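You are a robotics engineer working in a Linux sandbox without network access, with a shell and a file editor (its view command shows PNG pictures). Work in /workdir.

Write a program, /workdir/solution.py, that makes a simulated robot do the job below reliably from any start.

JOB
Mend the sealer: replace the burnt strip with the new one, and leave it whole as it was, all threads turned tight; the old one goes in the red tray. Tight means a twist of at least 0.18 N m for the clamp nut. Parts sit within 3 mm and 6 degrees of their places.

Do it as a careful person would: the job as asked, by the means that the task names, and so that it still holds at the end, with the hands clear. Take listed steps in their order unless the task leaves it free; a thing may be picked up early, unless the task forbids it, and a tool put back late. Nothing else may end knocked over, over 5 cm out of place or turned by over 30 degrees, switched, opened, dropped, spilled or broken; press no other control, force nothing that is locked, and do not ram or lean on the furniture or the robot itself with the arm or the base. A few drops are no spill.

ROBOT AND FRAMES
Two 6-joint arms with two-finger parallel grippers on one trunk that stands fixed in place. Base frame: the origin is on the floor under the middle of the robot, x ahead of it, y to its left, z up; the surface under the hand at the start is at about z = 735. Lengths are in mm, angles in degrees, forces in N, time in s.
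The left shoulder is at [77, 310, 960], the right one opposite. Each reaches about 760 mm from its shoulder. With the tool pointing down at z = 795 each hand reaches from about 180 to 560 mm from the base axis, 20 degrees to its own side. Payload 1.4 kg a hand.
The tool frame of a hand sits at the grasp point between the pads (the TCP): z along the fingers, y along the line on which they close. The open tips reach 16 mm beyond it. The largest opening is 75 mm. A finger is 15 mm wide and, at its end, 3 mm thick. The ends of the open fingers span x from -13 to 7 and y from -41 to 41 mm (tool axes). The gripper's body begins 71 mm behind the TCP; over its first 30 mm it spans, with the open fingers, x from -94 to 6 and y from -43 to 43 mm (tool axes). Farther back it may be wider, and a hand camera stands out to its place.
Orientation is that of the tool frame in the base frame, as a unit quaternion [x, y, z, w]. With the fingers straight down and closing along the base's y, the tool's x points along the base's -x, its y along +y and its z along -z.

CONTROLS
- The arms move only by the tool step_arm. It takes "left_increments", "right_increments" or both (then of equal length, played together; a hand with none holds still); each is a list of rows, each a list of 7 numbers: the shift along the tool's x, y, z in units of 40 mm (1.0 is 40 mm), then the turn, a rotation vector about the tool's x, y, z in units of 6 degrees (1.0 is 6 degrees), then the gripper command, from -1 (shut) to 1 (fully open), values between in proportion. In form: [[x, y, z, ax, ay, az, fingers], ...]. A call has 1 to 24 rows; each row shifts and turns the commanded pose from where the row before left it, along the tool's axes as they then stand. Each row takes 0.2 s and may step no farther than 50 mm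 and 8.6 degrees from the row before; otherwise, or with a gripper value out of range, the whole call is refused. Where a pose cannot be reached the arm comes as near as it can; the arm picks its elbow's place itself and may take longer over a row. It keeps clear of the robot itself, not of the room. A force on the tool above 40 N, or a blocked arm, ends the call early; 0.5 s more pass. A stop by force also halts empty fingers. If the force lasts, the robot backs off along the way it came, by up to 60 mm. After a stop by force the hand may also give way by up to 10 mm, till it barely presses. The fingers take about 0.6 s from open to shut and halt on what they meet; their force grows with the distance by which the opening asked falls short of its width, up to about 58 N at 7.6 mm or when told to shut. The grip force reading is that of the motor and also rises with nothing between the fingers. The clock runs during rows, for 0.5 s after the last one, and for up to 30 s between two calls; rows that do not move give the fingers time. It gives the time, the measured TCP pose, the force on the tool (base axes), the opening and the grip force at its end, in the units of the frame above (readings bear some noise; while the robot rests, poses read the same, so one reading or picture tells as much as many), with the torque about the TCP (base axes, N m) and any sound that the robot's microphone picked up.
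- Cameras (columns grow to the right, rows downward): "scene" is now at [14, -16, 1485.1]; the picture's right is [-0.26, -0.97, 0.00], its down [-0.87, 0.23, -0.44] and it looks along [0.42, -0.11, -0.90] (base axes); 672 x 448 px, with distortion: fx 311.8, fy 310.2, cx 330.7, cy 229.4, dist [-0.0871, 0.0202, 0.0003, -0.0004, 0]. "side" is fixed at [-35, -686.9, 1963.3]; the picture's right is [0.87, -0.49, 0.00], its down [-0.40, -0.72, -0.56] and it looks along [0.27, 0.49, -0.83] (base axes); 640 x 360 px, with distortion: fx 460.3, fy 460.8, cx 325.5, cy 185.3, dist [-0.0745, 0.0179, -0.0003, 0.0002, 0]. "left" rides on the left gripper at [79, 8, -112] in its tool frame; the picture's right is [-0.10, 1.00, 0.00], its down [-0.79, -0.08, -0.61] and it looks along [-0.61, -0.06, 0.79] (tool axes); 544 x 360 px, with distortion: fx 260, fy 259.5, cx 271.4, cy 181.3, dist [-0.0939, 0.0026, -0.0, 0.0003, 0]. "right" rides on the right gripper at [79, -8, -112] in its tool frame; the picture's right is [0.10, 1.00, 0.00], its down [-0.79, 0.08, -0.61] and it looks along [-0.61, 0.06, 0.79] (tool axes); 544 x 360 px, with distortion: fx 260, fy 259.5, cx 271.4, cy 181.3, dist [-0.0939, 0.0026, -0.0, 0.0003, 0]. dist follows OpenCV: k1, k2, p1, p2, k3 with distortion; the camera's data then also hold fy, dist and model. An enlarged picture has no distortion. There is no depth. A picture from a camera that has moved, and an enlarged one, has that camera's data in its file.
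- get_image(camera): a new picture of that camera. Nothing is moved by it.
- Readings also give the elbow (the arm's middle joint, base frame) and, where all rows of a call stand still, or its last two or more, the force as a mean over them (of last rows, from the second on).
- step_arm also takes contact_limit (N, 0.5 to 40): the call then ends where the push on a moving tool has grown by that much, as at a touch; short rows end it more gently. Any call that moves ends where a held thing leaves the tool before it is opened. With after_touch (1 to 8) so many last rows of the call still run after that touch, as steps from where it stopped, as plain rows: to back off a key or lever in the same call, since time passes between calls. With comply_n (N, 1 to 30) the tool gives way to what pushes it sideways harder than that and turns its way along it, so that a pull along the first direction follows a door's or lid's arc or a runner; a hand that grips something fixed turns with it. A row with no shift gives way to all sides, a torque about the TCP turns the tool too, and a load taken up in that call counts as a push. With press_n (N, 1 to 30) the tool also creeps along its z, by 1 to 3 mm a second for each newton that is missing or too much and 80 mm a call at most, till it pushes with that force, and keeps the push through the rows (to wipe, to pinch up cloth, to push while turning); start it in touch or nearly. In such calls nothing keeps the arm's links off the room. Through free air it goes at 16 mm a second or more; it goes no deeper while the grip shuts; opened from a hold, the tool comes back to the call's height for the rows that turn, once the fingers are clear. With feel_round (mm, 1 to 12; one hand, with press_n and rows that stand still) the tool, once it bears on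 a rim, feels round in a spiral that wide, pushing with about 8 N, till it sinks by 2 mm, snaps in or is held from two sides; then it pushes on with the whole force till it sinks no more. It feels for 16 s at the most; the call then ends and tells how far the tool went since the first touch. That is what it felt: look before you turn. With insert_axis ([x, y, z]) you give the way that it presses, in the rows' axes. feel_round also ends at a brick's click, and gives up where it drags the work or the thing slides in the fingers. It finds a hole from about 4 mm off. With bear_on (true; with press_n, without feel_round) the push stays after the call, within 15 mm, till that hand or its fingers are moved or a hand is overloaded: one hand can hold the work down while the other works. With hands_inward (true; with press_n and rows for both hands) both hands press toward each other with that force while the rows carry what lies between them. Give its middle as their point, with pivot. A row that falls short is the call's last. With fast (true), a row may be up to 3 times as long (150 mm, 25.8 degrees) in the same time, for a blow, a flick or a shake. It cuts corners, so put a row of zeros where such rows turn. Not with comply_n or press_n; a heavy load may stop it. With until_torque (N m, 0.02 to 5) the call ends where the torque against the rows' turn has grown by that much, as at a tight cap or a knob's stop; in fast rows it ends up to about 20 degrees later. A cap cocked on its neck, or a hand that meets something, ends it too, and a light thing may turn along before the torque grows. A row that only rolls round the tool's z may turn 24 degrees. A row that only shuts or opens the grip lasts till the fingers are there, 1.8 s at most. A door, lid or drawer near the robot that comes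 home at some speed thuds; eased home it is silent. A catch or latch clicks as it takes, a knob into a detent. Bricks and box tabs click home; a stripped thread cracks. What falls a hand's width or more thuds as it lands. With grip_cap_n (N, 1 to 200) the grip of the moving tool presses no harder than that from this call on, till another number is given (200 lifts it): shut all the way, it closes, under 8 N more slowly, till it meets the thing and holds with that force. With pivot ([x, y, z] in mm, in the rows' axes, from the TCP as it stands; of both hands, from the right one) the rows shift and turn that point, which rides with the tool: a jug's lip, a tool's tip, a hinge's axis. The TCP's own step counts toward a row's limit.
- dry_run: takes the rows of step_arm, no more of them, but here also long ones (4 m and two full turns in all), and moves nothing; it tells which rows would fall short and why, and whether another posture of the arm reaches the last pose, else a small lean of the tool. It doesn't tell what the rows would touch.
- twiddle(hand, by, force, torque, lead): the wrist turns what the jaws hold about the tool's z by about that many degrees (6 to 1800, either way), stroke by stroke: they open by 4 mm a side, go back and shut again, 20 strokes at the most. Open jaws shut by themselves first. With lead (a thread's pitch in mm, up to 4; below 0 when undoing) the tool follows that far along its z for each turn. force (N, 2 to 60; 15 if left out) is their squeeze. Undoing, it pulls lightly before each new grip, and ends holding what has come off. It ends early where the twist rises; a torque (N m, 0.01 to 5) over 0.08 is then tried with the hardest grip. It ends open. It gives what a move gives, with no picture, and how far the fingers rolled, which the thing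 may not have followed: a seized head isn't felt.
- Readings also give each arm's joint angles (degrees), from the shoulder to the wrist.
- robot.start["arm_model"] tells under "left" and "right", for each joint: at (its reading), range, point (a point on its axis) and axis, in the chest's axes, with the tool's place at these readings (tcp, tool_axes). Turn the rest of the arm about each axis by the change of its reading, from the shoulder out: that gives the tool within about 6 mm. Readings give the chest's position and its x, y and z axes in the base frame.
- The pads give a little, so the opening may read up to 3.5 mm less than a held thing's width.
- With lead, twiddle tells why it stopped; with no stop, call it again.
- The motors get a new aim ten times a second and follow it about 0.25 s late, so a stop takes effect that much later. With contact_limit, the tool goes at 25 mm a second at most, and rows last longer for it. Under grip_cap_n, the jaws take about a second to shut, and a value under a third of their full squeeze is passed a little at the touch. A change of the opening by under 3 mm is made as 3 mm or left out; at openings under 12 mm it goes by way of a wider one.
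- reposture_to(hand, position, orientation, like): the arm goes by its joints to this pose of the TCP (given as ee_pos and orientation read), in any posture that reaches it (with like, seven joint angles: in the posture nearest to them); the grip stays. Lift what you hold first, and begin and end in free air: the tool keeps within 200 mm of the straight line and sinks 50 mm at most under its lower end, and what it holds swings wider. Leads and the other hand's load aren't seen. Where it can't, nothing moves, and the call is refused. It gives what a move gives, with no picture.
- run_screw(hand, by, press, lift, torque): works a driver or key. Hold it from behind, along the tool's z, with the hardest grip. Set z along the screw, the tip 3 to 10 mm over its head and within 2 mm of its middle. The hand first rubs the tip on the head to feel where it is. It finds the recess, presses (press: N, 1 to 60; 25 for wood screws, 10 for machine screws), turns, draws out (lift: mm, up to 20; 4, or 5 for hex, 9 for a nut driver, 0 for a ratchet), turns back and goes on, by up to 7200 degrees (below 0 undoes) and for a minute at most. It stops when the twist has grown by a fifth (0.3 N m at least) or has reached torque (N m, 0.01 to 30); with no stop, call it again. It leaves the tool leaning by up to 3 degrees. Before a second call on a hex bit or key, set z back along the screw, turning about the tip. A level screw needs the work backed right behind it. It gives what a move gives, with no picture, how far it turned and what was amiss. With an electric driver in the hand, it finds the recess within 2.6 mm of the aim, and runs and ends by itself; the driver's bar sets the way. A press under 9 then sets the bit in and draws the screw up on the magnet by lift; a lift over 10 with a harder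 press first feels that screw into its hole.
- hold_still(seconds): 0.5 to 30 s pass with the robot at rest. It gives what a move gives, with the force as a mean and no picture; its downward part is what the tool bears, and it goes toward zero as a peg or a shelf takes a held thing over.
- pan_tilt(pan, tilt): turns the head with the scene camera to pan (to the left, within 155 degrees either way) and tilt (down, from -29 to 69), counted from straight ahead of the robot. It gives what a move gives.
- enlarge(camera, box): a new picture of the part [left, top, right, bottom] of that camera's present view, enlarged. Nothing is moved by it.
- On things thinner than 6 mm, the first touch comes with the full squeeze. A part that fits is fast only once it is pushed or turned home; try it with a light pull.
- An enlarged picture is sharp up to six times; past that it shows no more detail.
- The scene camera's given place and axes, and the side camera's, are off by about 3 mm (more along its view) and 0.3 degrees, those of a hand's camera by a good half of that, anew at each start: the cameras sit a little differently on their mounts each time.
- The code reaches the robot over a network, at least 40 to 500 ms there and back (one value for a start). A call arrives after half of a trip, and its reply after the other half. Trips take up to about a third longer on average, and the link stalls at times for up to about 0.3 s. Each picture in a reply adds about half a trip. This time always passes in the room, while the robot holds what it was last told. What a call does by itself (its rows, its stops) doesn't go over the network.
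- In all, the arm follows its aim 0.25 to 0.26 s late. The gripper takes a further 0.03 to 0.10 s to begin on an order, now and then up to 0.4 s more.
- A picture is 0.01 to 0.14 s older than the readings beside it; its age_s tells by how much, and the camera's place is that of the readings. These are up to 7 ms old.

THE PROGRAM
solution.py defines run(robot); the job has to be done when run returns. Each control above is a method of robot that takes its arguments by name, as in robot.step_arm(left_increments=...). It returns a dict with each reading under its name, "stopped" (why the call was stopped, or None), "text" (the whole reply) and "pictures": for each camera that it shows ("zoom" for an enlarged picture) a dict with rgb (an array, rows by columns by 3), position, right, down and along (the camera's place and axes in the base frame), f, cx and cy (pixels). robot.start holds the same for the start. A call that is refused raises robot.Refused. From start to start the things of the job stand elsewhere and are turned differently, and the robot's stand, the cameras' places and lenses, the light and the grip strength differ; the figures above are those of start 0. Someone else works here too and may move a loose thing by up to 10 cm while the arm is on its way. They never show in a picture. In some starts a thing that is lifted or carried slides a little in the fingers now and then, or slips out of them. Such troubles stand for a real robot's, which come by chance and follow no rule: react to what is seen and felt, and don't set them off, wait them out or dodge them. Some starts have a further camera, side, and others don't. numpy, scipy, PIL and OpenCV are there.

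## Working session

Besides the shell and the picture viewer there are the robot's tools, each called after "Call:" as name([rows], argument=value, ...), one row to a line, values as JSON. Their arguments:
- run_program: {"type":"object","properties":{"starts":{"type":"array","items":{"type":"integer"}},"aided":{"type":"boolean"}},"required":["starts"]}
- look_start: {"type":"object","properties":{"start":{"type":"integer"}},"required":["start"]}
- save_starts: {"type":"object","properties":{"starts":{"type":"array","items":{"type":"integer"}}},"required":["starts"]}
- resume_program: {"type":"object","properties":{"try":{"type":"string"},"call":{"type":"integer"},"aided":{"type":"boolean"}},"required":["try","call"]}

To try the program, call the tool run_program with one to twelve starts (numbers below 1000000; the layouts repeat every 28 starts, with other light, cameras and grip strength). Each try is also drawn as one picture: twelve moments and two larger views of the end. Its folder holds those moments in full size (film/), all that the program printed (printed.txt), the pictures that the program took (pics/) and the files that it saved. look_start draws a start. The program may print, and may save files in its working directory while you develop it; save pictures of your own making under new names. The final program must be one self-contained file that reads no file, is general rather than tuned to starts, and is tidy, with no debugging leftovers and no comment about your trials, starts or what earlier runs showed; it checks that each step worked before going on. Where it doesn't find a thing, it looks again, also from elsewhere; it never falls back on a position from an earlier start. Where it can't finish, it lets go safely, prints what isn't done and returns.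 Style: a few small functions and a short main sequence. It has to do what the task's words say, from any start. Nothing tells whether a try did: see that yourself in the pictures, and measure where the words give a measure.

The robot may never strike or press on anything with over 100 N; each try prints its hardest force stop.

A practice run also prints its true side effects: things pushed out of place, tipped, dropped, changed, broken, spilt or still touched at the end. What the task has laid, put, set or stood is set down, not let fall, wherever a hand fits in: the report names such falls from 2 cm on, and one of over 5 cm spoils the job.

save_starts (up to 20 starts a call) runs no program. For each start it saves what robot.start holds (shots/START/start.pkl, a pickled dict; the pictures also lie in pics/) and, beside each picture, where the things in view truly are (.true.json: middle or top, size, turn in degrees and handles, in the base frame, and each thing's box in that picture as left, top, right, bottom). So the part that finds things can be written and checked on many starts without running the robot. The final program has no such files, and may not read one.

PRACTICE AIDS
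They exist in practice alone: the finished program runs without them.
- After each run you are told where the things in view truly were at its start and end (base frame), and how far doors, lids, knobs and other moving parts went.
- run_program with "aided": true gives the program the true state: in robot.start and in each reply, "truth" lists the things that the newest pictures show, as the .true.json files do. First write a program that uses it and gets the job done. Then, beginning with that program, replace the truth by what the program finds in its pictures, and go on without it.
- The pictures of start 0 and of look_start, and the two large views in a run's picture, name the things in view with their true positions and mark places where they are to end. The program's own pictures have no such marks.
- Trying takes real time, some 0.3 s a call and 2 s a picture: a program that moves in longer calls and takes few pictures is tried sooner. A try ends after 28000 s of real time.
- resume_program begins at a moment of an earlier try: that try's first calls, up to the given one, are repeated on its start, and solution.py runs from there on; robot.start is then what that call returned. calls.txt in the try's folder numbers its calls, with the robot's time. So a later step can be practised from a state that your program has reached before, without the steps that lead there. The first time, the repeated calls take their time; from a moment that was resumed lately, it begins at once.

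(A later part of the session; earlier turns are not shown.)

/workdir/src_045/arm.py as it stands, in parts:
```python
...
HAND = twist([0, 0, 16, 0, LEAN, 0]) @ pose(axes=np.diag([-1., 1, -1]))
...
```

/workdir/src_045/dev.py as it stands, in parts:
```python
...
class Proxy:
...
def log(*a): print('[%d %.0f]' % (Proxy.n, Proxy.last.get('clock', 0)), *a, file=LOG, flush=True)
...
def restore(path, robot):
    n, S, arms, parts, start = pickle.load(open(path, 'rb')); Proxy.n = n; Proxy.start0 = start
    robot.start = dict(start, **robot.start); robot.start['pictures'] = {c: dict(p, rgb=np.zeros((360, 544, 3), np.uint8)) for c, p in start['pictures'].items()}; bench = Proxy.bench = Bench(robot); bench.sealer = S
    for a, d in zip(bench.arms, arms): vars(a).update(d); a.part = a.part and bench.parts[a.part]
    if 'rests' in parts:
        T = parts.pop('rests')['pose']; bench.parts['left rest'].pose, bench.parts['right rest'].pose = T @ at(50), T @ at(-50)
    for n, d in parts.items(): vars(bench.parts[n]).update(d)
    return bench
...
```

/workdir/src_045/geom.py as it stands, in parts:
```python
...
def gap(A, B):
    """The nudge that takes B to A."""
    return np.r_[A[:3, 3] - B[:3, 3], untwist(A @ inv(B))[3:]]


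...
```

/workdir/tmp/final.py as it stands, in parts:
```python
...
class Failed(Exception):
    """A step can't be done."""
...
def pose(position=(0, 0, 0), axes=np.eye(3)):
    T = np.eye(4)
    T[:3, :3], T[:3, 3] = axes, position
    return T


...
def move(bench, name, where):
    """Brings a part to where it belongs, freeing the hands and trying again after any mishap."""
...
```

```bash
cd /workdir && sed -n 295,350p runs/046_start1502/log.txt | cut -c1-260; cat src/dev.py
```

```text
[380 616]    hold [-0.3  -0.55  0.25  0.51  0.43 -0.1 ] 
[380 616]    holes [ 0.22  0.07  1.3   0.22 -0.36  0.6 ] [ 0.1 -0.4  0.6]
[382 618]    hold [-0.25 -0.53  0.2   0.61  0.4  -0.1 ] 
[382 618]    holes [ 1.34 -0.61 -1.08  1.34 -0.4  -0.69] [1.3 1.  4.9]
[382 618] INSERTED new strip 0
[387 622]    look [-0.38 -0.28 -0.42  0.01  0.1  -0.03] tip [  3.98 -43.29  48.49] sd [0.17 0.33 0.22]
[388 622]    found new strip [ 0.03  0.85 -0.15] 90 0 0 True 
[388 622] CHECKPOINT moved new strip call 388
[388 622] MOVE cover seat right [-120.94   59.39] 90 0 [0. 0.] 90 True -70.0 [0. 0.]
[389 624]    settle 0 [-0.45 -0.84 -1.23 -0.37  0.11 -0.3 ]
[390 624]    look [ 0.3   0.02  0.78 -0.09  0.13  0.05] tip [-119.92  -34.76   -6.91] sd [0.23 0.88 0.23]
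[391 624]    FIT cover_shape BAD 50 191 0.0
[391 624]    search cover [(array([-126.93,   67.39,   92.  ]), 0.79), (array([-26.91,  93.32,  68.  ]), 0.12)]
[392 624]    FIT cover_shape BAD 12 146 0.0
[393 624]    FIT cover_shape BAD 19 113 0.0
[397 632]    search cover [(array([-181.9 ,  142.13,   92.  ]), 0.46), (array([ 67.97, -48.05,  92.  ]), 0.07)]
[397 632]    surveyed cover [-181.9   142.13  -58.      0.      0.     92.  ] 
[397 632] MISHAP the cover was not where it had been
[397 632] MOVE cover seat right [-181.9   142.13] 92 0 [-119.96   60.09] 90 False -70.0 [20.  0.]
[398 638]    settle 0 [-0.4   1.76  1.74  0.3   0.5   0.01]
[399 638]    look [ 2.01  0.54 -0.93 -0.12 -0.13  0.08] tip [-176.24   45.98  -10.68] sd [0.44 1.01 0.36]
[400 638]    found cover [-176.7   142.75  -58.25] 92 0 0 False 
[401 640]    settle 1 [-0.44 -0.    0.84  0.3   0.3   0.15]
[402 640]    FIT sealer_shape BAD 39 39 1.0
[402 640]    FIT sealer_shape BAD 39 39 1.0
[403 640]    found cover [-177.29  142.9   -59.31] 92 0 0 False 
[409 647]    settle 5 [ 1.19 -0.13 -4.81 -0.24 -0.5   0.44]
[410 648]    squeeze 26.9
[411 651]    pull [ 0.16 -1.04 29.14] [-0.3 -1.1 -3.6] 24.5
[412 651]    FIT cover_shape BAD 86 179 0.11
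[412 651]    hold [-0.68 -0.97 -1.95 -6.47 -0.07  0.25] 
[412 651] CHECKPOINT picked call 412
[414 653]    look [-0.71  0.14  0.87 -0.07  0.12  0.13] tip [-121.13   -9.63  -21.4 ] sd [0.2  0.96 0.19]
[415 653]    hold [ 0.63 -2.42 -1.18 -6.63 -1.52 -2.05] 
[417 657]    down [ 3.13  2.18 -0.45  0.68 -0.38  0.42] [-2.9 -4.4 21.7]
[422 661]    look [-0.15 -1.05  0.29  0.13 -0.1  -0.07] tip [-105.87  -18.45  -37.59] sd [0.19 1.24 0.18]
[423 661]    found cover [-120.82   59.63  -59.51] 92 0 0 False 
[423 661] MOVE cover seat right [-120.82   59.63] 92 0 [0. 0.] 90 True -70.0 [0. 0.]
[430 669]    settle 5 [-4.2  -1.96 13.45 -0.54  1.11 -1.1 ]
[431 669]    look [-0.36 -0.71 -0.13 -0.09  0.1  -0.05] tip [-113.2   -34.03  -22.85] sd [0.2  1.12 0.19]
[432 669]    found cover [-120.56   59.32  -58.82] 92 0 0 False 
[438 676]    settle 5 [-8.73 11.44  4.06  3.14  2.25  0.06]
[439 676]    look [ 0.76 -1.01  0.36 -0.18  0.01 -0.15] tip [-108.29  -23.08  -42.73] sd [0.18 1.07 0.16]
[440 676]    found cover [-120.64   60.65  -58.79] 92 0 0 False 
[444 682] STOP stopped in row 3 (right hand): the force on the tool passed its limit at 42 N (the readings are from after the stop); the commanded pose is now the measured one ['clock: 681.8', "right joints allow a turn about the tool's z of: [200.0, -50.0]", 
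[446 684]    settle 5 [-2.21 -1.6   1.59 -0.43  0.45  0.08]
[447 686]    squeeze 24.8
[448 688]    pull [-1.67 -0.61 43.  ] [ 0.  -1.2 -2.3] 24.8
[449 688]    hold [-2.98 -0.51  2.4   0.5   0.21 -0.2 ] 
[449 688] CHECKPOINT picked call 449
[451 691]    look [-0.96  1.52 -0.28  0.37 -0.19 -0.09] tip [ -3.3  -65.28  43.38] sd [0.24 0.46 0.28]
[452 691]    hold [-3.65 -0.56  3.06  0.56  0.56 -0.11] 
[454 693]    settle 2 [ 0.39  0.03 -0.12 -0.27 -0.08  0.17]
[455 693]    look [ 0.13  0.27 -0.46  0.08 -0.03  0.06] tip [ -0.84 -66.08  40.63] sd [0.2  0.4  0.23]
[456 693]    hold [-3.64 -0.6   2.98  0.62  0.64 -0.11] 
[460 697]    settle 3 [ 1.35  0.65  0.82  0.01 -0.17  0.  ]
import pickle, json, os, time
np.set_printoptions(precision=2, suppress=True, linewidth=200)
LOG = open('log.txt', 'w'); REC = open('fits.pkl', 'wb'); DRAW = False; FITS = []
class Proxy:
    n = 0; last = {}; truth = []; pic = None; bench = None
    def __init__(s, robot): s.robot = robot; s.start = robot.start; s.Refused = robot.Refused; Proxy.last = robot.start; Proxy.start0 = {k: {c: dict(p, rgb=None) for c, p in v.items()} if k == 'pictures' else v for k, v in robot.start.items()}; Proxy.truth = robot.start.get('truth', [])
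    def __getattr__(s, name):
        def call(**kw):
            r = getattr(s.robot, name)(**kw); Proxy.n += 1
            if 'clock' in r: Proxy.last = r
            if r.get('pictures') and 'truth' in r: Proxy.truth = r['truth']
            if any(w in r['text'] for w in ('thud', 'click', 'crack', 'sound')): log('SOUND', [l for l in r['text'].split('\n') if any(w in l for w in ('thud', 'click', 'crack', 'sound'))])
            return r
        return call
def log(*a): print('[%d %.0f]' % (Proxy.n, Proxy.last.get('clock', 0)), *a, file=LOG, flush=True)
def true_S():
    S = Proxy.bench and Proxy.bench.sealer
    return None if S is None else at(round((S[0, 3] + 5) / 50) * 50 - 5, round(S[1, 3] / 50) * 50, 804)
def truly(part, seen):
    """seen - true, in the sealer's frame"""
    S = true_S(); key = part.name.split()[-1] if 'strip' not in part.name else part.name
    ts = [t for t in Proxy.truth if 'centre' in t and t['name'].endswith(key)]
    if not ts or S is None: return ''
    seen = S @ inv(Proxy.bench.sealer) @ seen; c = apply(seen, [0, 0, part.size[2] / 2])
    t = min(ts, key=lambda t: norm(t['centre'] - c))
    return 'ERR %s yaw %.1f TRUE %s yaw %s tilt %s' % (c - t['centre'], 0 if part.round else (yaw_of(seen) - t['yaw'] + 90) % 180 - 90, t['centre'] - S[:3, 3] - [0, 0, part.size[2] / 2], t['yaw'], t['tilt'])
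def save(tag, bench):
    arms = [dict({k: v for k, v in vars(a).items() if k not in ('robot', 'wide', 'part')}, part=a.part and a.part.name) for a in bench.arms]
    parts = {n: {k: v for k, v in vars(p).items() if k in ('pose', 'seated', 'upset', 'grip', 'slant')} for n, p in bench.parts.items()}
    pickle.dump((Proxy.n, bench.sealer, arms, parts, Proxy.start0), open('ck_%d.pkl' % Proxy.n, 'wb')); log('CHECKPOINT', tag, 'call', Proxy.n)
def restore(path, robot):
    n, S, arms, parts, start = pickle.load(open(path, 'rb')); Proxy.n = n; Proxy.start0 = start
    robot.start = dict(start, **robot.start); robot.start['pictures'] = {c: dict(p, rgb=np.zeros((360, 544, 3), np.uint8)) for c, p in start['pictures'].items()}; bench = Proxy.bench = Bench(robot); bench.sealer = S
    for a, d in zip(bench.arms, arms): vars(a).update(d); a.part = a.part and bench.parts[a.part]
    if 'rests' in parts:
        T = parts.pop('rests')['pose']; bench.parts['left rest'].pose, bench.parts['right rest'].pose = T @ at(50), T @ at(-50)
    for n, d in parts.items(): vars(bench.parts[n]).update(d)
    return bench
def log_view(arm, picture, view, around): view.n = Proxy.n; view.side = arm.side if arm else 'scene'; view.held = bool(arm and arm.part); view.hand = arm and arm.hand(); view.opening = arm and arm.opening
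DOTS = [None, None]
def log_dots(*a): DOTS[0] = a
def log_try(k, count, share, weakest, good):
    if DOTS[1] is None or good or (not DOTS[1][-1] and count > DOTS[1][1].sum()): DOTS[1] = (*DOTS[0], weakest, k, good)
def log_fit(view, guess, shape, doubt, pivot, placed, good):
    if DOTS[1] is None: log('   FIT', shape.__name__, 'out of view'); return
    pixels, matched, seen, x, weakest, k, _ = DOTS[1]; DOTS[1] = None; result = placed(x); log_fit2(view, pixels, matched, seen, weakest, guess, shape, doubt, pivot, result, good)
def log_fit2(view, pixels, matched, seen, weakest, guess, shape, doubt, pivot, result, good):
    n = getattr(view, 'n', Proxy.n)
    if not good or weakest < .25: log('   FIT', shape.__name__, 'good' if good else 'BAD', matched.sum(), seen.sum(), round(weakest, 2))
    if REC:
        pickle.dump(dict(n=n, side=getattr(view, 'side', 'scene'), jpg=cv2.imencode('.jpg', view.rgb.astype(np.uint8), [1, 95, cv2.IMWRITE_JPEG_SAMPLING_FACTOR, cv2.IMWRITE_JPEG_SAMPLING_FACTOR_444])[1], free=cv2.imencode('.png', view.free.astype(np.uint8))[1], picture={k: v for k, v in view.picture.items() if k != 'rgb'}, camera=view.camera, hand=getattr(view, 'hand', None), held=getattr(view, 'held', False), opening=getattr(view, 'opening', 0),
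            guess=guess, shape=shape.__name__, doubt=doubt, pivot=pivot, result=result, good=good, score=(matched.sum(), seen.sum(), weakest), truth=Proxy.truth, S=Proxy.bench and Proxy.bench.sealer, trueS=true_S(), dots=(pixels.astype(np.float32), matched, seen)), REC); REC.flush()
    if DRAW: FITS.append(drawn(view.rgb, view.free, pixels, matched, seen)); del FITS[:-24]
def drawn(rgb, free, pixels, matched, seen):
    im = cv2.resize(np.clip(255 * (rgb[..., ::-1] / 255.) ** .7 * (.7 + .3 * free[..., None]), 0, 255).astype(np.uint8), None, fx=2, fy=2, interpolation=cv2.INTER_CUBIC)
    for u, m, s in zip(pixels, matched, seen):
        cv2.circle(im, tuple(int((a + .5) * 32 - 8) for a in u), 28, (0, 255, 0) if m else (0, 0, 255) if s else (255, 255, 0), -1, cv2.LINE_AA, 4)
    return im
```

```bash
cd /workdir && cat build.py main_full.txt; cat drops.txt | head -50
```

```text
import sys
src=''.join(open(f'/workdir/src/{f}.py').read() for f in('geom','dev','vision','things','arm','bench','work'))
main=sys.stdin.read()
open('/workdir/solution.py','w').write(src+'\n'+main);compile(src+'\n'+main,'s','exec');print('built',(src+main).count('\n'))
real_run = run
def run(robot):
    try: real_run(Proxy(robot))
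    except Exception:
        import traceback; log('CRASH', traceback.format_exc()); print('CRASH')
def run(robot):
    robot=Proxy(robot);bench=restore('/workdir/runs/RUN/ck_CALL.pkl',robot);arm=[a for a in bench.arms if a.part][0];part=arm.part
    rng=np.random.default_rng(SEED);S=bench.sealer;where=WHERE;g=globals();todo=list(PLAN);start=arm.hand();real_route=tipping_route
    def wrong(n=0):
        route=tipping_route(bench,part,part.tipped(part.pose,180))
        if not route and n<2:
            spot=next(spot for spot in bench.free_places(part) if all(tipping_route(bench,part,part.tipped(spot@at(x),180)) for x in (-8,8)));park=part.park;part.park=untwist(inv(S)@spot)[[0,1,5]]
            arm,part.pose,place,_=bench.plan(part,None);pick(bench,arm,part);set_down(bench,arm,place);part.park=park;return wrong(n+1)
        arm,start,place=route;part.pose=part.tipped(start,180)
        pick(bench,arm,part);tip_over(bench,arm,part.tipped(place,180));log('DROPPED tip',roll_of(part.pose))
    def drop(bench,arm,place):
        f,roll=todo.pop(0);part.upset=True
        if f=='tip':
            let_go(bench,arm);bench.inspect(arm,part);wrong()
            if roll: find_top(bench,part);wrong()
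            part.pose=None
            return
        goal=raised(place,HOVER+(15 if where=='tray' else 0))@inv(arm.hold)
        a=start if arm.solve(start)[1]>5 else goal
        way=[raised(T,max(0,max(a[2,3],goal[2,3])-T[2,3])) for T in line(a,goal,25)];k=int(f*(len(way)-1))
        while min(arm.solve(T@tilt(roll))[1] for T in way[max(0,k-2):k+2])<6 and abs(roll)>1: roll*=.8
        way=[T@tilt(roll) for T in way]
        bench.travel(arm,way[max(0,k-2)]);arm.part=None
        orig=robot.step_arm
        def step(**kw):
            rows=kw[arm.side+'_increments']
            for r in rows[-2:]: r[6]=-.1
            return orig(**kw)
        robot.step_arm=step;arm.follow(way[max(0,k-2):k+2]);del robot.step_arm
        arm.gape=34;log('DROPPED',f,roll);let_go(bench,arm)
    g['fasten']=g['discard']=drop
    try:
        drop(bench,arm,S@part.seat if where=='seat' else raised(upright(bench.parts['tray'].pose),4))
        while todo: move(bench,part.name,where)
    except Exception:
        import traceback; log('CRASH', traceback.format_exc()[-400:])
```

```bash
cd /workdir && cat src/head.py src/geom.py src/things.py
```

```text
"""Replaces the sealer's burnt strip.

The nuts, collars and cover are taken off and parked on the mat, the strips are exchanged, and all
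is put back and tightened. Things are found by fitting their outlines to the pictures. The arms'
readings are too rough for the pins and studs, so each hand keeps correcting them by the sealer.
"""
import itertools

import cv2
import numpy as np
from numpy.linalg import inv, norm
from scipy.ndimage import gaussian_filter1d
from scipy.spatial.transform import Rotation


class Mishap(Exception):
    """A step went other than planned; it may be tried again."""


class Failed(Exception):
    """A step can't be done."""


class OutOfView(Exception):
    """An outline lies outside the picture."""


# ---------------------------------------------------------------- poses (4 x 4; mm and degrees)

def unit(v):
    return v / (norm(v, axis=-1, keepdims=True) + 1e-12)


def pose(position=(0, 0, 0), axes=np.eye(3)):
    T = np.eye(4)
    T[:3, :3], T[:3, 3] = axes, position
    return T


def twist(x):
    return pose(x[:3], cv2.Rodrigues(np.radians(np.array(x[3:6], float)))[0])


def untwist(T):
    return np.r_[T[:3, 3], np.degrees(Rotation.from_matrix(T[:3, :3]).as_rotvec())]


def at(x=0, y=0, z=0, yaw=0):
    return twist([x, y, z, 0, 0, yaw])


def tilt(roll=0, pitch=0):
    return twist([0, 0, 0, 0, pitch, 0]) @ twist([0, 0, 0, roll, 0, 0])


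def apply(T, points):
    return np.asarray(points) @ T[:3, :3].T + T[:3, 3]


def nudge(T, x):
    """T shifted and turned about its own origin, in the outer frame's axes."""
    return pose(T[:3, 3] + x[:3], twist(x)[:3, :3] @ T[:3, :3])


def gap(A, B):
    """The nudge that takes B to A."""
    return np.r_[A[:3, 3] - B[:3, 3], untwist(A @ inv(B))[3:]]


def raised(T, height):
    return pose((0, 0, height)) @ T


def yaw_of(T):
    return np.degrees(np.arctan2(T[1, 0], T[0, 0]))


def roll_of(T):
    """By how many degrees a thing lies turned about its x axis; a small slant is not counted."""
    roll = round(np.degrees(np.arctan2(T[2, 1], T[2, 2])))
    square = 90 * round(roll / 90)
    return square if abs(roll - square) < 9 else roll


def upright(T):
    return at(*T[:3, 3], yaw_of(T))


def line(start, end, pace=25):
    """Poses from start to end, at most pace mm and 7.5 degrees apart."""
    a, b = untwist(start), untwist(end)
    count = int(max(norm((b - a)[:3]) / pace, norm((b - a)[3:]) / 7.5)) + 1
    return [twist(x) for x in np.linspace(a, b, count + 1)]


def spread(*deviations):
    return np.diag(np.square(deviations, dtype=float))


def outside(points, low, high):
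    """How far each point lies outside a box."""
    return np.maximum(np.subtract(low, points), np.subtract(points, high)).max(-1)


# ---------------------------------------------------------------- the things

# The sealer's frame lies on its top, midway between the studs, with y along them and x toward
# the lid. A part's frame lies in the middle of its underside, with x along its length.
TABLE, MAT = -69, -58                   # the heights of their tops
TRAY_FLOOR, TRAY_HOLLOW = 4, ((-115, -38), (115, 38))
MAT_LOW, MAT_HIGH = (-210.8, -417.2), (110.6, 417.2)
STUD, STUD_TOP, PIN, PIN_TOP = 120, 27, 85, 9
BODY = (-29.8, -150, -53.5), (69.9, 150, 0)
LID = (55.6, -109.4, 40.8), (71.9, 109.4, 69.7)
PAD = (52.2, -97.7, 48.5), (55.6, 97.7, 62.1)
KNOB = (-42, -92, -44), (-29, -64, -14)
LEGS = [((56, y - 14, 1), (73, y + 14, 40)) for y in (-70, 70)]
STUDS = [((-3, y - 3, 0), (3, y + 3, STUD_TOP)) for y in (-STUD, STUD)]
CLAMPS = [((-15, y - 17, 1), (15, y + 17, 32)) for y in (-STUD, STUD)]
LEAFLET = (128, -220, -70), (330, 220, 200)
OBSTACLES = [BODY, LID, PAD, KNOB, LEAFLET, *LEGS, *STUDS]
LEAN = 20  # degrees by which the tool leans toward its camera, which keeps the gripper off the lid
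SLANTS = [tilt(), tilt(pitch=LEAN), tilt(20), tilt(-20)]  # of a hand: as usual, without lean, or to a side
# Colours: tint relative to the mat's, its leeway, and the range of relative brightness.
BLUE = (-.28, .5), .16, (-1, 1)
PALE = (.19, .1), .09, (.3, 3)
BLACK = (.18, .14), .1, (-3, -.3)
BROWN = (.31, .05), .1, (-1.5, .2)
TAN = (.41, -.29), .1, (-.3, 3)
RED = (1.1, .05), .3, (-1.5, 1)


def sealer_shape(eye):
    sets = [('blue', box_edges(eye, *BODY, 6, 5.4), [LID, PAD]),
            ('blue', box_edges(eye, *LID, 8, 3.2), [BODY, PAD]),
            ('red', box_edges(eye, *PAD, 5, .5), [BODY] + [LID] * int(eye[0] > 56)),
            ('green', flat_edges(MAT_LOW, MAT_HIGH, MAT - .7, 14), [BODY, LID, PAD])]
    blocked = lambda points, boxes: np.any(
        [hidden(eye, points, np.subtract(low, 1), np.add(high, 1)) for low, high in boxes], 0)
    return [(tone, edges[:, ~blocked(edges[0], boxes + LEGS + CLAMPS + [KNOB])])
            for tone, edges, boxes in sets]


def disc_edges(eye, radius, bottom, top, near):
    """The outline of a disc, with the kind of edge that its hole and its near side make."""
    foot, rim = (ring_edges([0, 0, z], radius, 80) for z in (bottom, top))
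    facing = (unit(eye - foot[0]) * foot[1]).sum(1)
    return [('any', rim[:, facing < -.1]), ('faint', rim[:, facing > .1]), (near, foot[:, facing > .1]),
            (near, ring_edges([0, 0, top], 3.25, 24))]


def collar_shape(eye):
    return disc_edges(eye, 12.87, 0, 11, 'faint')


def nut_shape(eye):
    return disc_edges(eye, 13.1, 5, 15, 'any')


def strip_shape(eye):
    """Its marks tell which way up it lies: the top has a stripe and holes, the underside only holes."""
    end, facing = np.sign(eye[0]), unit(eye[1:] - [0, 5])[1]
    sets = [('any', box_edges(eye, (-96, -7, 0), (96, 7, 10), 2.5, .3, creases=True))]
    if abs(facing) > .3:
        sets.append(('mark', ring_edges([end * PIN, 0, 10 * (facing > 0)], 3, 20)))
    if facing > .3:
        sets.append(('mark', flat_edges((-80, -2), (80, 2), 10, 3.9)))
    return [(tone, edges[:, edges[0, :, 0] * end > -79]) for tone, edges in sets]


def cover_shape(eye):
    end = np.sign(eye[0])
    top = box_edges(eye, (-101.7, -12.4, 11.35), (101.7, 12.4, 14), 3, .3)
    tab = flat_edges((end * 119 - 17, -12.4), (end * 119 + 17, 12.4), 4, 2.5)
    return [('any', edges) for edges in (top[:, top[0, :, 0] * end > -90], tab[:, abs(tab[0, :, 0]) > 104],
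                                         ring_edges([end * STUD, 0, 4], 4.1, 20))]


def tray_shape(eye):
    edges = box_edges(eye, (-120, -42.5, 0), (120, 42.5, 26), 3, 3)
    return [('red', edges[:, (abs(edges[0, :, :2]) < (108, 30)).any(1)])]


class Part:
    """A loose thing: its looks, its seat on the sealer, its grips, and where it was last seen."""

    def __init__(self, name, size, colour=None, shape=None, seat=None, grips=(None,), hole=0, park=None, patch=None):
        self.name, self.size, self.colour, self.shape, self.patch = name, size, colour, shape, patch or size
        self.seat, self.grips, self.grip, self.hole = seat, grips, grips[0], hole
        self.park = park  # the x, y and yaw near which it is best laid on the mat
        self.round, self.threaded = size[0] == size[1], shape is nut_shape
        self.pose, self.seated, self.upset, self.slant = None, False, False, SLANTS[0]
        length, width, height = size
        self.gape, self.low, self.high = width + 16, (-length / 2, -width / 2, 0), (length / 2, width / 2, height)
        self.points = np.array(list(itertools.product(
            np.linspace(-length / 2, length / 2, length // 12 + 1), (-width / 2, width / 2), (0, height))))

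    def turned(self, place):
        """The same place under each yaw at which the part looks alike."""
        if self.round:
            return [at(*place[:3, 3], yaw) for yaw in sorted(range(-105, 106, 15), key=abs)]
        return [place, place @ at(yaw=180)]

    def fits(self, view, guess, doubt):
        """Fits its outline to a picture, each way up in turn if it is a strip that was upset."""
        length = np.r_[0, 0, 0, guess[:3, 0]]
        for roll in np.arange(0, 360, 22.5) if self.upset and self.shape is strip_shape else [0]:
            leeway = np.outer(length, length) * (60 if roll % 90 else 0)
            yield fit(view, self.tipped(guess, roll - roll_of(guess)), self.shape, doubt + leeway, guess[:3, 3],
                      marked=self.upset)

    def tipped(self, place, angle):
        """A place turned about the part's length, with the lowest edge as high as before."""
        middle = at(z=self.size[2] / 2)
        other = place @ middle @ tilt(angle) @ inv(middle)
        return raised(other, apply(place, self.points)[:, 2].min() - apply(other, self.points)[:, 2].min())

    def hand(self, place, height=0, back=0):
        """The pose of a hand that grips it at a place, or above and back from there. It follows a clear slope."""
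        slope = 5 * round(np.degrees(np.arcsin(-place[2, 0])) / 5) * (not self.round)
        return upright(place @ self.grip) @ at(-back, 0, height) @ tilt(pitch=slope) @ self.slant

    def held(self, place):
        """Its pose in the frame of a hand that has gripped it at a place."""
        return inv(self.slant) @ tilt(roll_of(place)) @ inv(self.grip)

    def holes(self, place):
        return apply(place, np.outer((-1, 1), (self.hole, 0, 0)))

    def distance(self, points):
        local = apply(inv(self.pose), points)
        hollow = -outside(local[:, :2], *TRAY_HOLLOW) if self.name == 'tray' else -99
        return np.maximum(outside(local, self.low, self.high), hollow)


def make_parts():
    # Long parts are best held toward the camera's end, so that this end shows beside the fingers.
    strip = strip_shape, at(yaw=90), [at(x, 0, 4.5) for x in (-30, -55, 0, -80, 30)], PIN
    cover = cover_shape, at(yaw=90), [at(x, 0, 5) for x in (-70, -35, 0, 35)], STUD
    parts = [Part('new strip', (192, 14, 10), PALE, *strip, park=(0, -280, 90)),
             Part('burnt strip', (192, 14, 10), BROWN, *strip, park=(-160, 0, 90)),
             Part('cover', (272, 25, 14), TAN, *cover, park=(-120, 60, 90), patch=(203, 25, 18)),
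             Part('tray', (240, 85, 26), RED, tray_shape)]
    for side, sign in ('left', 1), ('right', -1):
        y, park = sign * STUD, (0, sign * 200, 0)
        parts += [Part(side + ' collar', (26, 26, 11), PALE, collar_shape, at(0, y, 4), [at(z=4.5)], park=park),
                  Part(side + ' nut', (26, 26, 15), BLACK, nut_shape, at(0, y, 15), [at(z=6)], park=park),
                  Part(side + ' rest', (18, 32, 8))]
    return {part.name: part for part in parts}
```

```bash
cd /workdir && cat src/vision.py
```

```text
# ---------------------------------------------------------------- pictures

MAT_TINT = np.array([-.12, -.22])  # log(red / green) and log(blue / green) of the green mat
TONES = {  # how much a tint belongs to one of the sealer's plain colours, from 0 to 1
    'blue': lambda r, b, light: np.clip((b - r - .15) / .5, 0, 1),
    'red': lambda r, b, light: np.clip((r - .3) / .4, 0, 1),
    'green': lambda r, b, light: np.clip([(.25 - r) / .4, (.15 - b) / .2, (5.5 - light) / .3], 0, 1).prod(0)}
UNSURE = ['green', 'faint']  # kinds of edge that count where they show, but may well not show


def sample(image, pixels):
    return cv2.remap(image, pixels.astype(np.float32), None, cv2.INTER_LINEAR)


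class View:
    """A picture with its camera's lens and pose, and a mask of where it shows the room."""

    def __init__(self, picture, camera=None):
        axes = np.transpose([picture['right'], picture['down'], picture['along']])
        stated = pose(picture['position'], Rotation.from_matrix(axes).as_matrix())
        self.camera = stated if camera is None else camera
        self.focal = np.array([picture['f'], picture.get('fy', picture['f'])])
        self.centre = np.array([picture['cx'], picture['cy']])
        self.lens = np.array(picture.get('dist', [0] * 5), float)
        self.rgb = picture['rgb'].astype(np.float32)
        self.picture = picture  # dev
        r, g, b = cv2.split(np.log(cv2.GaussianBlur(self.rgb, (0, 0), .7) + 8))
        self.tint = np.dstack([r - g, b - g, (r + g + b) / 3])
        self.free = np.zeros(r.shape, np.float32)
        self.free[1:-1, 1:-1] = 1

    def project(self, points):
        seen = apply(inv(self.camera), points)
        xy = seen[..., :2] / np.maximum(seen[..., 2:], 1e-3)
        k1, k2, p1, p2, _ = self.lens
        r2 = np.minimum((xy * xy).sum(-1, keepdims=True), 2.6)
        xy = np.clip(xy, -9, 9)
        bent = xy * (1 + k1 * r2 + k2 * r2 * r2) + 2 * xy[..., :1] * xy[..., 1:] * [p1, p2]
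        return self.centre + self.focal * (bent + (r2 + 2 * xy * xy) * [p2, p1])

    def mask(self, corners):
        outline = cv2.convexHull(self.project(corners).astype(np.int32))
        cv2.fillConvexPoly(self.free, outline, 0)
        cv2.polylines(self.free, [outline], True, 0, int(self.focal[0] / 45))

    def likeness(self, colour):
        """How much each pixel has a colour, which is given relative to the mat's."""
        green = norm(self.tint[..., :2] - MAT_TINT, axis=2) < .12
        mat = np.median(self.tint[green], 0) if green.sum() > 200 else np.r_[MAT_TINT, 4.4]
        red, blue, light = cv2.split((self.tint - mat).astype(np.float32))
        (r, b), leeway, (darkest, lightest) = colour
        off = np.maximum(darkest - light, 0) + np.maximum(light - lightest, 0)
        return np.exp(-((red - r) ** 2 + (blue - b) ** 2) / (2 * leeway ** 2) - off ** 2 / .06)


def enlarged(robot, camera, pixels, wide, zoom):
    """An enlarged picture that holds some pixels of a camera's wide view."""
    size = np.array(wide.free.shape[::-1])
    low, high = np.clip(pixels.min(0) - 15, 0, size), np.clip(pixels.max(0) + 15, 0, size)
    half = np.maximum(high - low, size / zoom) / 2
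    middle = np.clip((low + high) / 2, half, size - half)
    box = [int(v) for v in (*(middle - half), *(middle + half))]
    return robot.enlarge(camera=camera, box=box)['pictures']['zoom']


def search(view, colour, size, frame, level, span, usable):
    """Finds an upright patch of a colour and size, within span of a frame's origin.

    usable(points) weighs the places, from 0 to 1. Returns the best pose and its score."""
    step, (length, width, height) = 2, size
    x, y = np.meshgrid(*(np.arange(-half, half + 1, step) for half in span), indexing='ij')
    points = apply(frame, np.dstack([x, y, np.full(x.shape, level + .75 * height)]))
    pixels = view.project(points)
    free = sample(view.free, pixels)
    match = sample(view.likeness(colour), pixels) * free + .3 * (1 - free)
    weight = usable(points)
    reach = int(length / 2 + 16) // step * step
    u, v = np.meshgrid(*[np.arange(-reach, reach + 1, step)] * 2, indexing='ij')
    best = -1, None
    for yaw in range(0, 180, 2) if length > width else [0]:
        along, across = apply(at(yaw=-yaw), np.dstack([u, v, u * 0])).transpose(2, 0, 1)[:2]
        outside = (np.maximum(abs(along) - length / 2, abs(across) - width / 2) if length > width
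                   else np.hypot(u, v) - width / 2)
        inner, rim = outside < 0, (outside > 3) & (outside < 14)
        kernel = (inner / inner.sum() - rim / rim.sum()).astype(np.float32)
        score = cv2.filter2D(match, -1, kernel, borderType=cv2.BORDER_CONSTANT) * weight
        i = np.unravel_index(score.argmax(), score.shape)
        if score[i] > best[0]:
            best = score[i], frame @ at(x[i], y[i], level, yaw)
    return best[1], best[0]


# An edge set is an array [points, outward normals, tangents] x count x 3, in a thing's frame.

def box_edges(eye, low, high, spacing, radius=0, creases=False):
    """The outline of a box with rounded edges, as seen from eye."""
    low, high, axes, edges = np.add(low, radius), np.subtract(high, radius), np.eye(3), []
    for a, sb, sc in itertools.product(range(3), (-1, 1), (-1, 1)):
        b, c = (a + 1) % 3, (a + 2) % 3
        corner = axes[b] * (high if sb > 0 else low) + axes[c] * (high if sc > 0 else low)
        faces = int(sb * (eye - corner)[b] > 0) + int(sc * (eye - corner)[c] > 0)
        if faces == 1 or faces == 2 and creases:
            normal = unit(np.cross(axes[a], eye - corner))
            normal *= 1 if normal @ (sb * axes[b] + sc * axes[c]) > 0 else -1
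            stops = np.linspace(low[a], high[a], int((high - low)[a] / spacing) + 2)[1:-1]
            edges += [(corner + radius * normal + s * axes[a], normal, axes[a]) for s in stops]
    return np.reshape(edges, (-1, 3, 3)).transpose(1, 0, 2)


def flat_edges(low, high, z, spacing):
    """The outline of a level rectangle."""
    above = np.r_[np.add(low, high) / 2, z + 1e4]
    return box_edges(above, (*low, z), (*high, z), spacing)


def ring_edges(centre, radius, count):
    angle = np.linspace(0, 2 * np.pi, count, endpoint=False)
    normal = np.c_[np.cos(angle), np.sin(angle), 0 * angle]
    return np.array([centre + radius * normal, normal, np.cross([0, 0, 1], normal)])


def hidden(eye, points, low, high):
    """Whether a box stands between the eye and each point."""
    ray = points - eye + 1e-6
    a, b = (np.array(low) - eye) / ray, (np.array(high) - eye) / ray
    enter, leave = np.minimum(a, b).max(-1), np.maximum(a, b).min(-1)
    return (enter < leave) & (enter < 1) & (leave > 0)


def trace(view, place, shape, pivot):
    """A shape's edge points in the picture, their normals, and how a nudge about pivot moves them."""
    sets = shape(apply(inv(place), view.camera[:3, 3]))
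    points, normals, tangents = np.concatenate([edges for _, edges in sets], 1) @ place[:3, :3].T
    tones = np.concatenate([[tone] * edges.shape[1] for tone, edges in sets])
    points += place[:3, 3]
    pixels = view.project(points)
    shift = lambda step: view.project(points + step) - pixels
    across = unit(shift(tangents * .1))[:, ::-1] * [1, -1]
    across *= np.where((shift(normals * .1) * across).sum(1) < 0, -1, 1)[:, None]
    slope = np.stack([(shift(axis * .01) * across).sum(1) * 100 for axis in np.eye(3)], 1)
    J = np.c_[slope, np.radians(np.cross(points - pivot, slope))]
    near = (pixels > -30).all(1) & (pixels < np.add(view.free.shape[::-1], 30)).all(1)
    if near.sum() < 10:
        raise OutOfView
    return pixels[near], across[near], J[near], tones[near]


def contrast(view, pixels, across, tones, reach):
    """How strong an edge lies at each offset from each point, and where that can be seen."""
    probes = pixels[:, None] + across[:, None] * np.arange(-reach - 3, reach + 4)[:, None]
    step = lambda rows: cv2.filter2D(rows, -1, np.array([[1, 1, 1, 0, -1, -1, -1]]) / 3)[:, 3:-3]
    tint = sample(view.tint, probes)
    strength = np.tanh(norm(step(tint), axis=2) / .25)
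    for tone, shade in TONES.items():
        if tone in tones:
            strength[tones == tone] = np.maximum(step(shade(*cv2.split(tint))), 0)[tones == tone]
    free = cv2.erode(sample(view.free, probes), np.ones((1, 7)))[:, 3:-3] > .99
    return strength * free, free


def crossing(view, pixels, across):
    """Moves rough edge points to where the colour is halfway between the two sides."""
    offsets = np.arange(-3, 3.1, .5)
    for _ in range(2):
        colours = sample(view.rgb, pixels[:, None] + across[:, None] * offsets[:, None])
        inner, outer = colours[:, :2].mean(1, keepdims=True), colours[:, -2:].mean(1, keepdims=True)
        share = ((colours - outer) * (inner - outer)).sum(2) / (((inner - outer) ** 2).sum(2) + 1)
        pixels = pixels + across * (np.clip(share, 0, 1).mean(1, keepdims=True) - .5) * 6.5
    return pixels


def fit_roughly(view, outline, x, doubt, random):
    """Improves a nudge x of an outline by trying many at random, ever closer round the best."""
    scatter, prior = doubt, inv(doubt)
    for _ in range(2):
        pixels, across, J, tones = outline(x)
        reach = int(np.clip(3.5 * np.percentile(((J @ scatter) * J).sum(1), 80) ** .5, 12, 70))
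        strength, step = contrast(view, pixels, across, tones, reach)[0], np.zeros(6)
        for blur in reach / np.array([5, 6, 8, 12]):
            soft = gaussian_filter1d(strength, blur, axis=1) * blur
            soft[:, [0, -1]] = 0
            tries = random.multivariate_normal(step, scatter, 1500)
            columns = np.clip(np.rint(tries @ J.T).astype(int) + reach, 0, 2 * reach)
            gain = soft[np.arange(len(soft)), columns].sum(1) - (((tries + x) @ prior) * (tries + x)).sum(1) / 2
            best = tries[np.argsort(-gain)[:40]]
            step, scatter = best.mean(0), np.cov(best.T) * 1.5
        x, scatter = x + step, scatter * 4 + doubt * .01
    return x


def fit_finely(view, outline, x, doubt):
    """Refines a nudge by least squares. Returns it, its covariance, and how well the edges agree: in
    how many points, and in what share of all, of those for the worst-told direction, and of the marks."""
    prior = inv(doubt)
    for reach, scale in (8, 3), (5, 1.5), (3, .8), (3, .6):
        pixels, across, J, tones = outline(x)
        strength, free = contrast(view, pixels, across, tones, reach)
        nearness = 1 - (np.arange(-reach, reach + 1) / 20) ** 2
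        peak, seen = (strength * nearness).argmax(1) - reach, free.all(1)
        found = seen & (strength.max(1) > .35) & (abs(peak) < reach)
        offset = ((crossing(view, pixels + across * peak[:, None], across) - pixels) * across).sum(1)
        step = np.zeros(6)
        for _ in range(5):
            weight = found / (1 + ((offset - J @ step) / scale) ** 2)
            information = J.T @ (J * weight[:, None]) + prior
            step = np.linalg.solve(information, J.T @ (weight * offset) - prior @ x)
        x = x + step
    matched = found & (abs(offset - J @ step) < 1.3)
    seen &= matched | ~np.isin(tones, UNSURE)
    shares = np.linalg.solve(J[seen].T @ J[seen] + prior, J[matched].T @ J[matched] + prior)
    share, marks = ((matched[kind].sum() + .1) / (seen[kind].sum() + .1) for kind in (seen, tones == 'mark'))
    log_dots(pixels + across * (J @ step)[:, None], matched, seen, x)
    return x, inv(information), matched.sum(), share, np.linalg.eigvals(shares).real.min(), marks


def fit(view, guess, shape, doubt, pivot, least=.3, marked=False):
    """Lays a shape's edges on the picture's, starting round a guess with a covariance about pivot.

    Returns the pose, its covariance and a score. There is no pose unless most of the outline agrees,
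    at least a given share of the evidence for each single direction, and if asked its marks."""
    placed = lambda x: pose(pivot) @ twist(x) @ pose(-pivot) @ guess
    outline = lambda x: trace(view, placed(x), shape, pivot)
    random, best, most, quality = np.random.default_rng(0), (None, None, 0), 45, 0
    for k in range(12):
        try:
            x = random.multivariate_normal(np.zeros(6), doubt * bool(k))
            x = fit_roughly(view, outline, x, doubt, random)
            x, blur, count, share, weakest, marks = fit_finely(view, outline, x, doubt)
        except OutOfView:
            continue
        log_try(k, count, share, weakest, count > most and share > .55 and weakest > least and marks >= .4 * marked)
        if count > most and share > .55 and weakest > least and marks >= .4 * marked:
            best, most, quality = (placed(x), blur, count * share), count, min(share, weakest + .45)
        if quality > .85 - .03 * k:
            break
    log_fit(view, guess, shape, doubt, pivot, placed, best[0] is not None)
    return best
```

```bash
cd /workdir && export OMP_NUM_THREADS=1 && python3 build.py <<'EOF'
def run(robot):
    robot=Proxy(robot);bench=restore('/workdir/runs/046_start1502/ck_388.pkl',robot)
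    orig=robot.step_arm;arm=bench.arms[1]
    def step(**kw):
        r=orig(**kw)
        rows=kw.get('right_increments')
        if rows:
            stated=pose(r['right_ee_pos'],Rotation.from_quat(r['right_orientation']).as_matrix())@HAND
            log('      STEP',len(rows),'cmd-read',gap(arm.command,stated),'read',stated[:3,3],'F',r['right_force'],'q',r['right_joint angles'],[l for l in r['text'].split('\n') if not l.startswith(('left_','right_','chest','head','clock','right joints allow'))])
        return r
    robot.step_arm=step
    try:
        part=bench.parts['cover']
        global fasten
        def fasten(*a): raise Failed('enough')
        move(bench,'cover','seat')
    except Exception:
        import traceback; log('CRASH', traceback.format_exc()[-200:])
EOF
```

```text
built 1437
```

Call:
resume_program(try="046_start1502", call=388)

```text
start 1502: the program ran to its end; ended at 689 s after 61 calls; force stops 1, the hardest at 44 N; side effects: sealer cover is still touched; picture: runs/047_start1502/film.png
truly, at the start (base frame, mm): new strip middle [260.0, -420.0, 759.0], turned -90.0 degrees; strip cover middle [395.0, -150.0, 811.0], turned -90.0 degrees; clamp collar middle [395.0, -30.0, 813.0], turned -90.0 degrees; clamp collar middle [395.0, -270.0, 813.0], turned -90.0 degrees; clamp nut middle [395.0, -30.0, 826.0], turned -90.0 degrees; clamp nut middle [395.0, -270.0, 826.0], turned -90.0 degrees; red tray top [365.0, 180.0, 750.0], turned -90.0 degrees; bag sealer middle [412.0, -150.0, 810.0], turned -90.0 degrees; scrap tray middle [365.0, 180.0, 759.0], turned -90.0 degrees; green work board middle [345.0, -150.0, 744.0], turned -90.0 degrees; sealer leaflet middle [620.0, -150.0, 868.0], turned -90.0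 degrees
truly, at the end (base frame, mm): new strip middle [395.0, -150.0, 809.0], turned -90.0 degrees; strip cover middle [270.0, -95.0, 797.0], turned -90.0 degrees; clamp collar middle [335.0, 49.0, 751.0], turned 0.0 degrees; clamp collar middle [335.0, -348.0, 751.0], turned 0.0 degrees; clamp nut middle [395.0, 49.0, 753.0], turned -66.0 degrees; clamp nut middle [397.0, -350.0, 753.0], turned -10.0 degrees; burnt strip middle [366.0, 180.0, 755.0], turned 0.0 degrees; red tray top [365.0, 180.0, 750.0], turned -90.0 degrees; green work board middle [345.0, -150.0, 744.0], turned -90.0 degrees; bag sealer middle [412.0, -150.0, 810.0], turned -90.0 degrees; sealer leaflet middle [620.0, -150.0, 868.0], turned -90.0 degrees; scrap tray middle [365.0, 180.0, 759.0], turned -90.0 degrees
```

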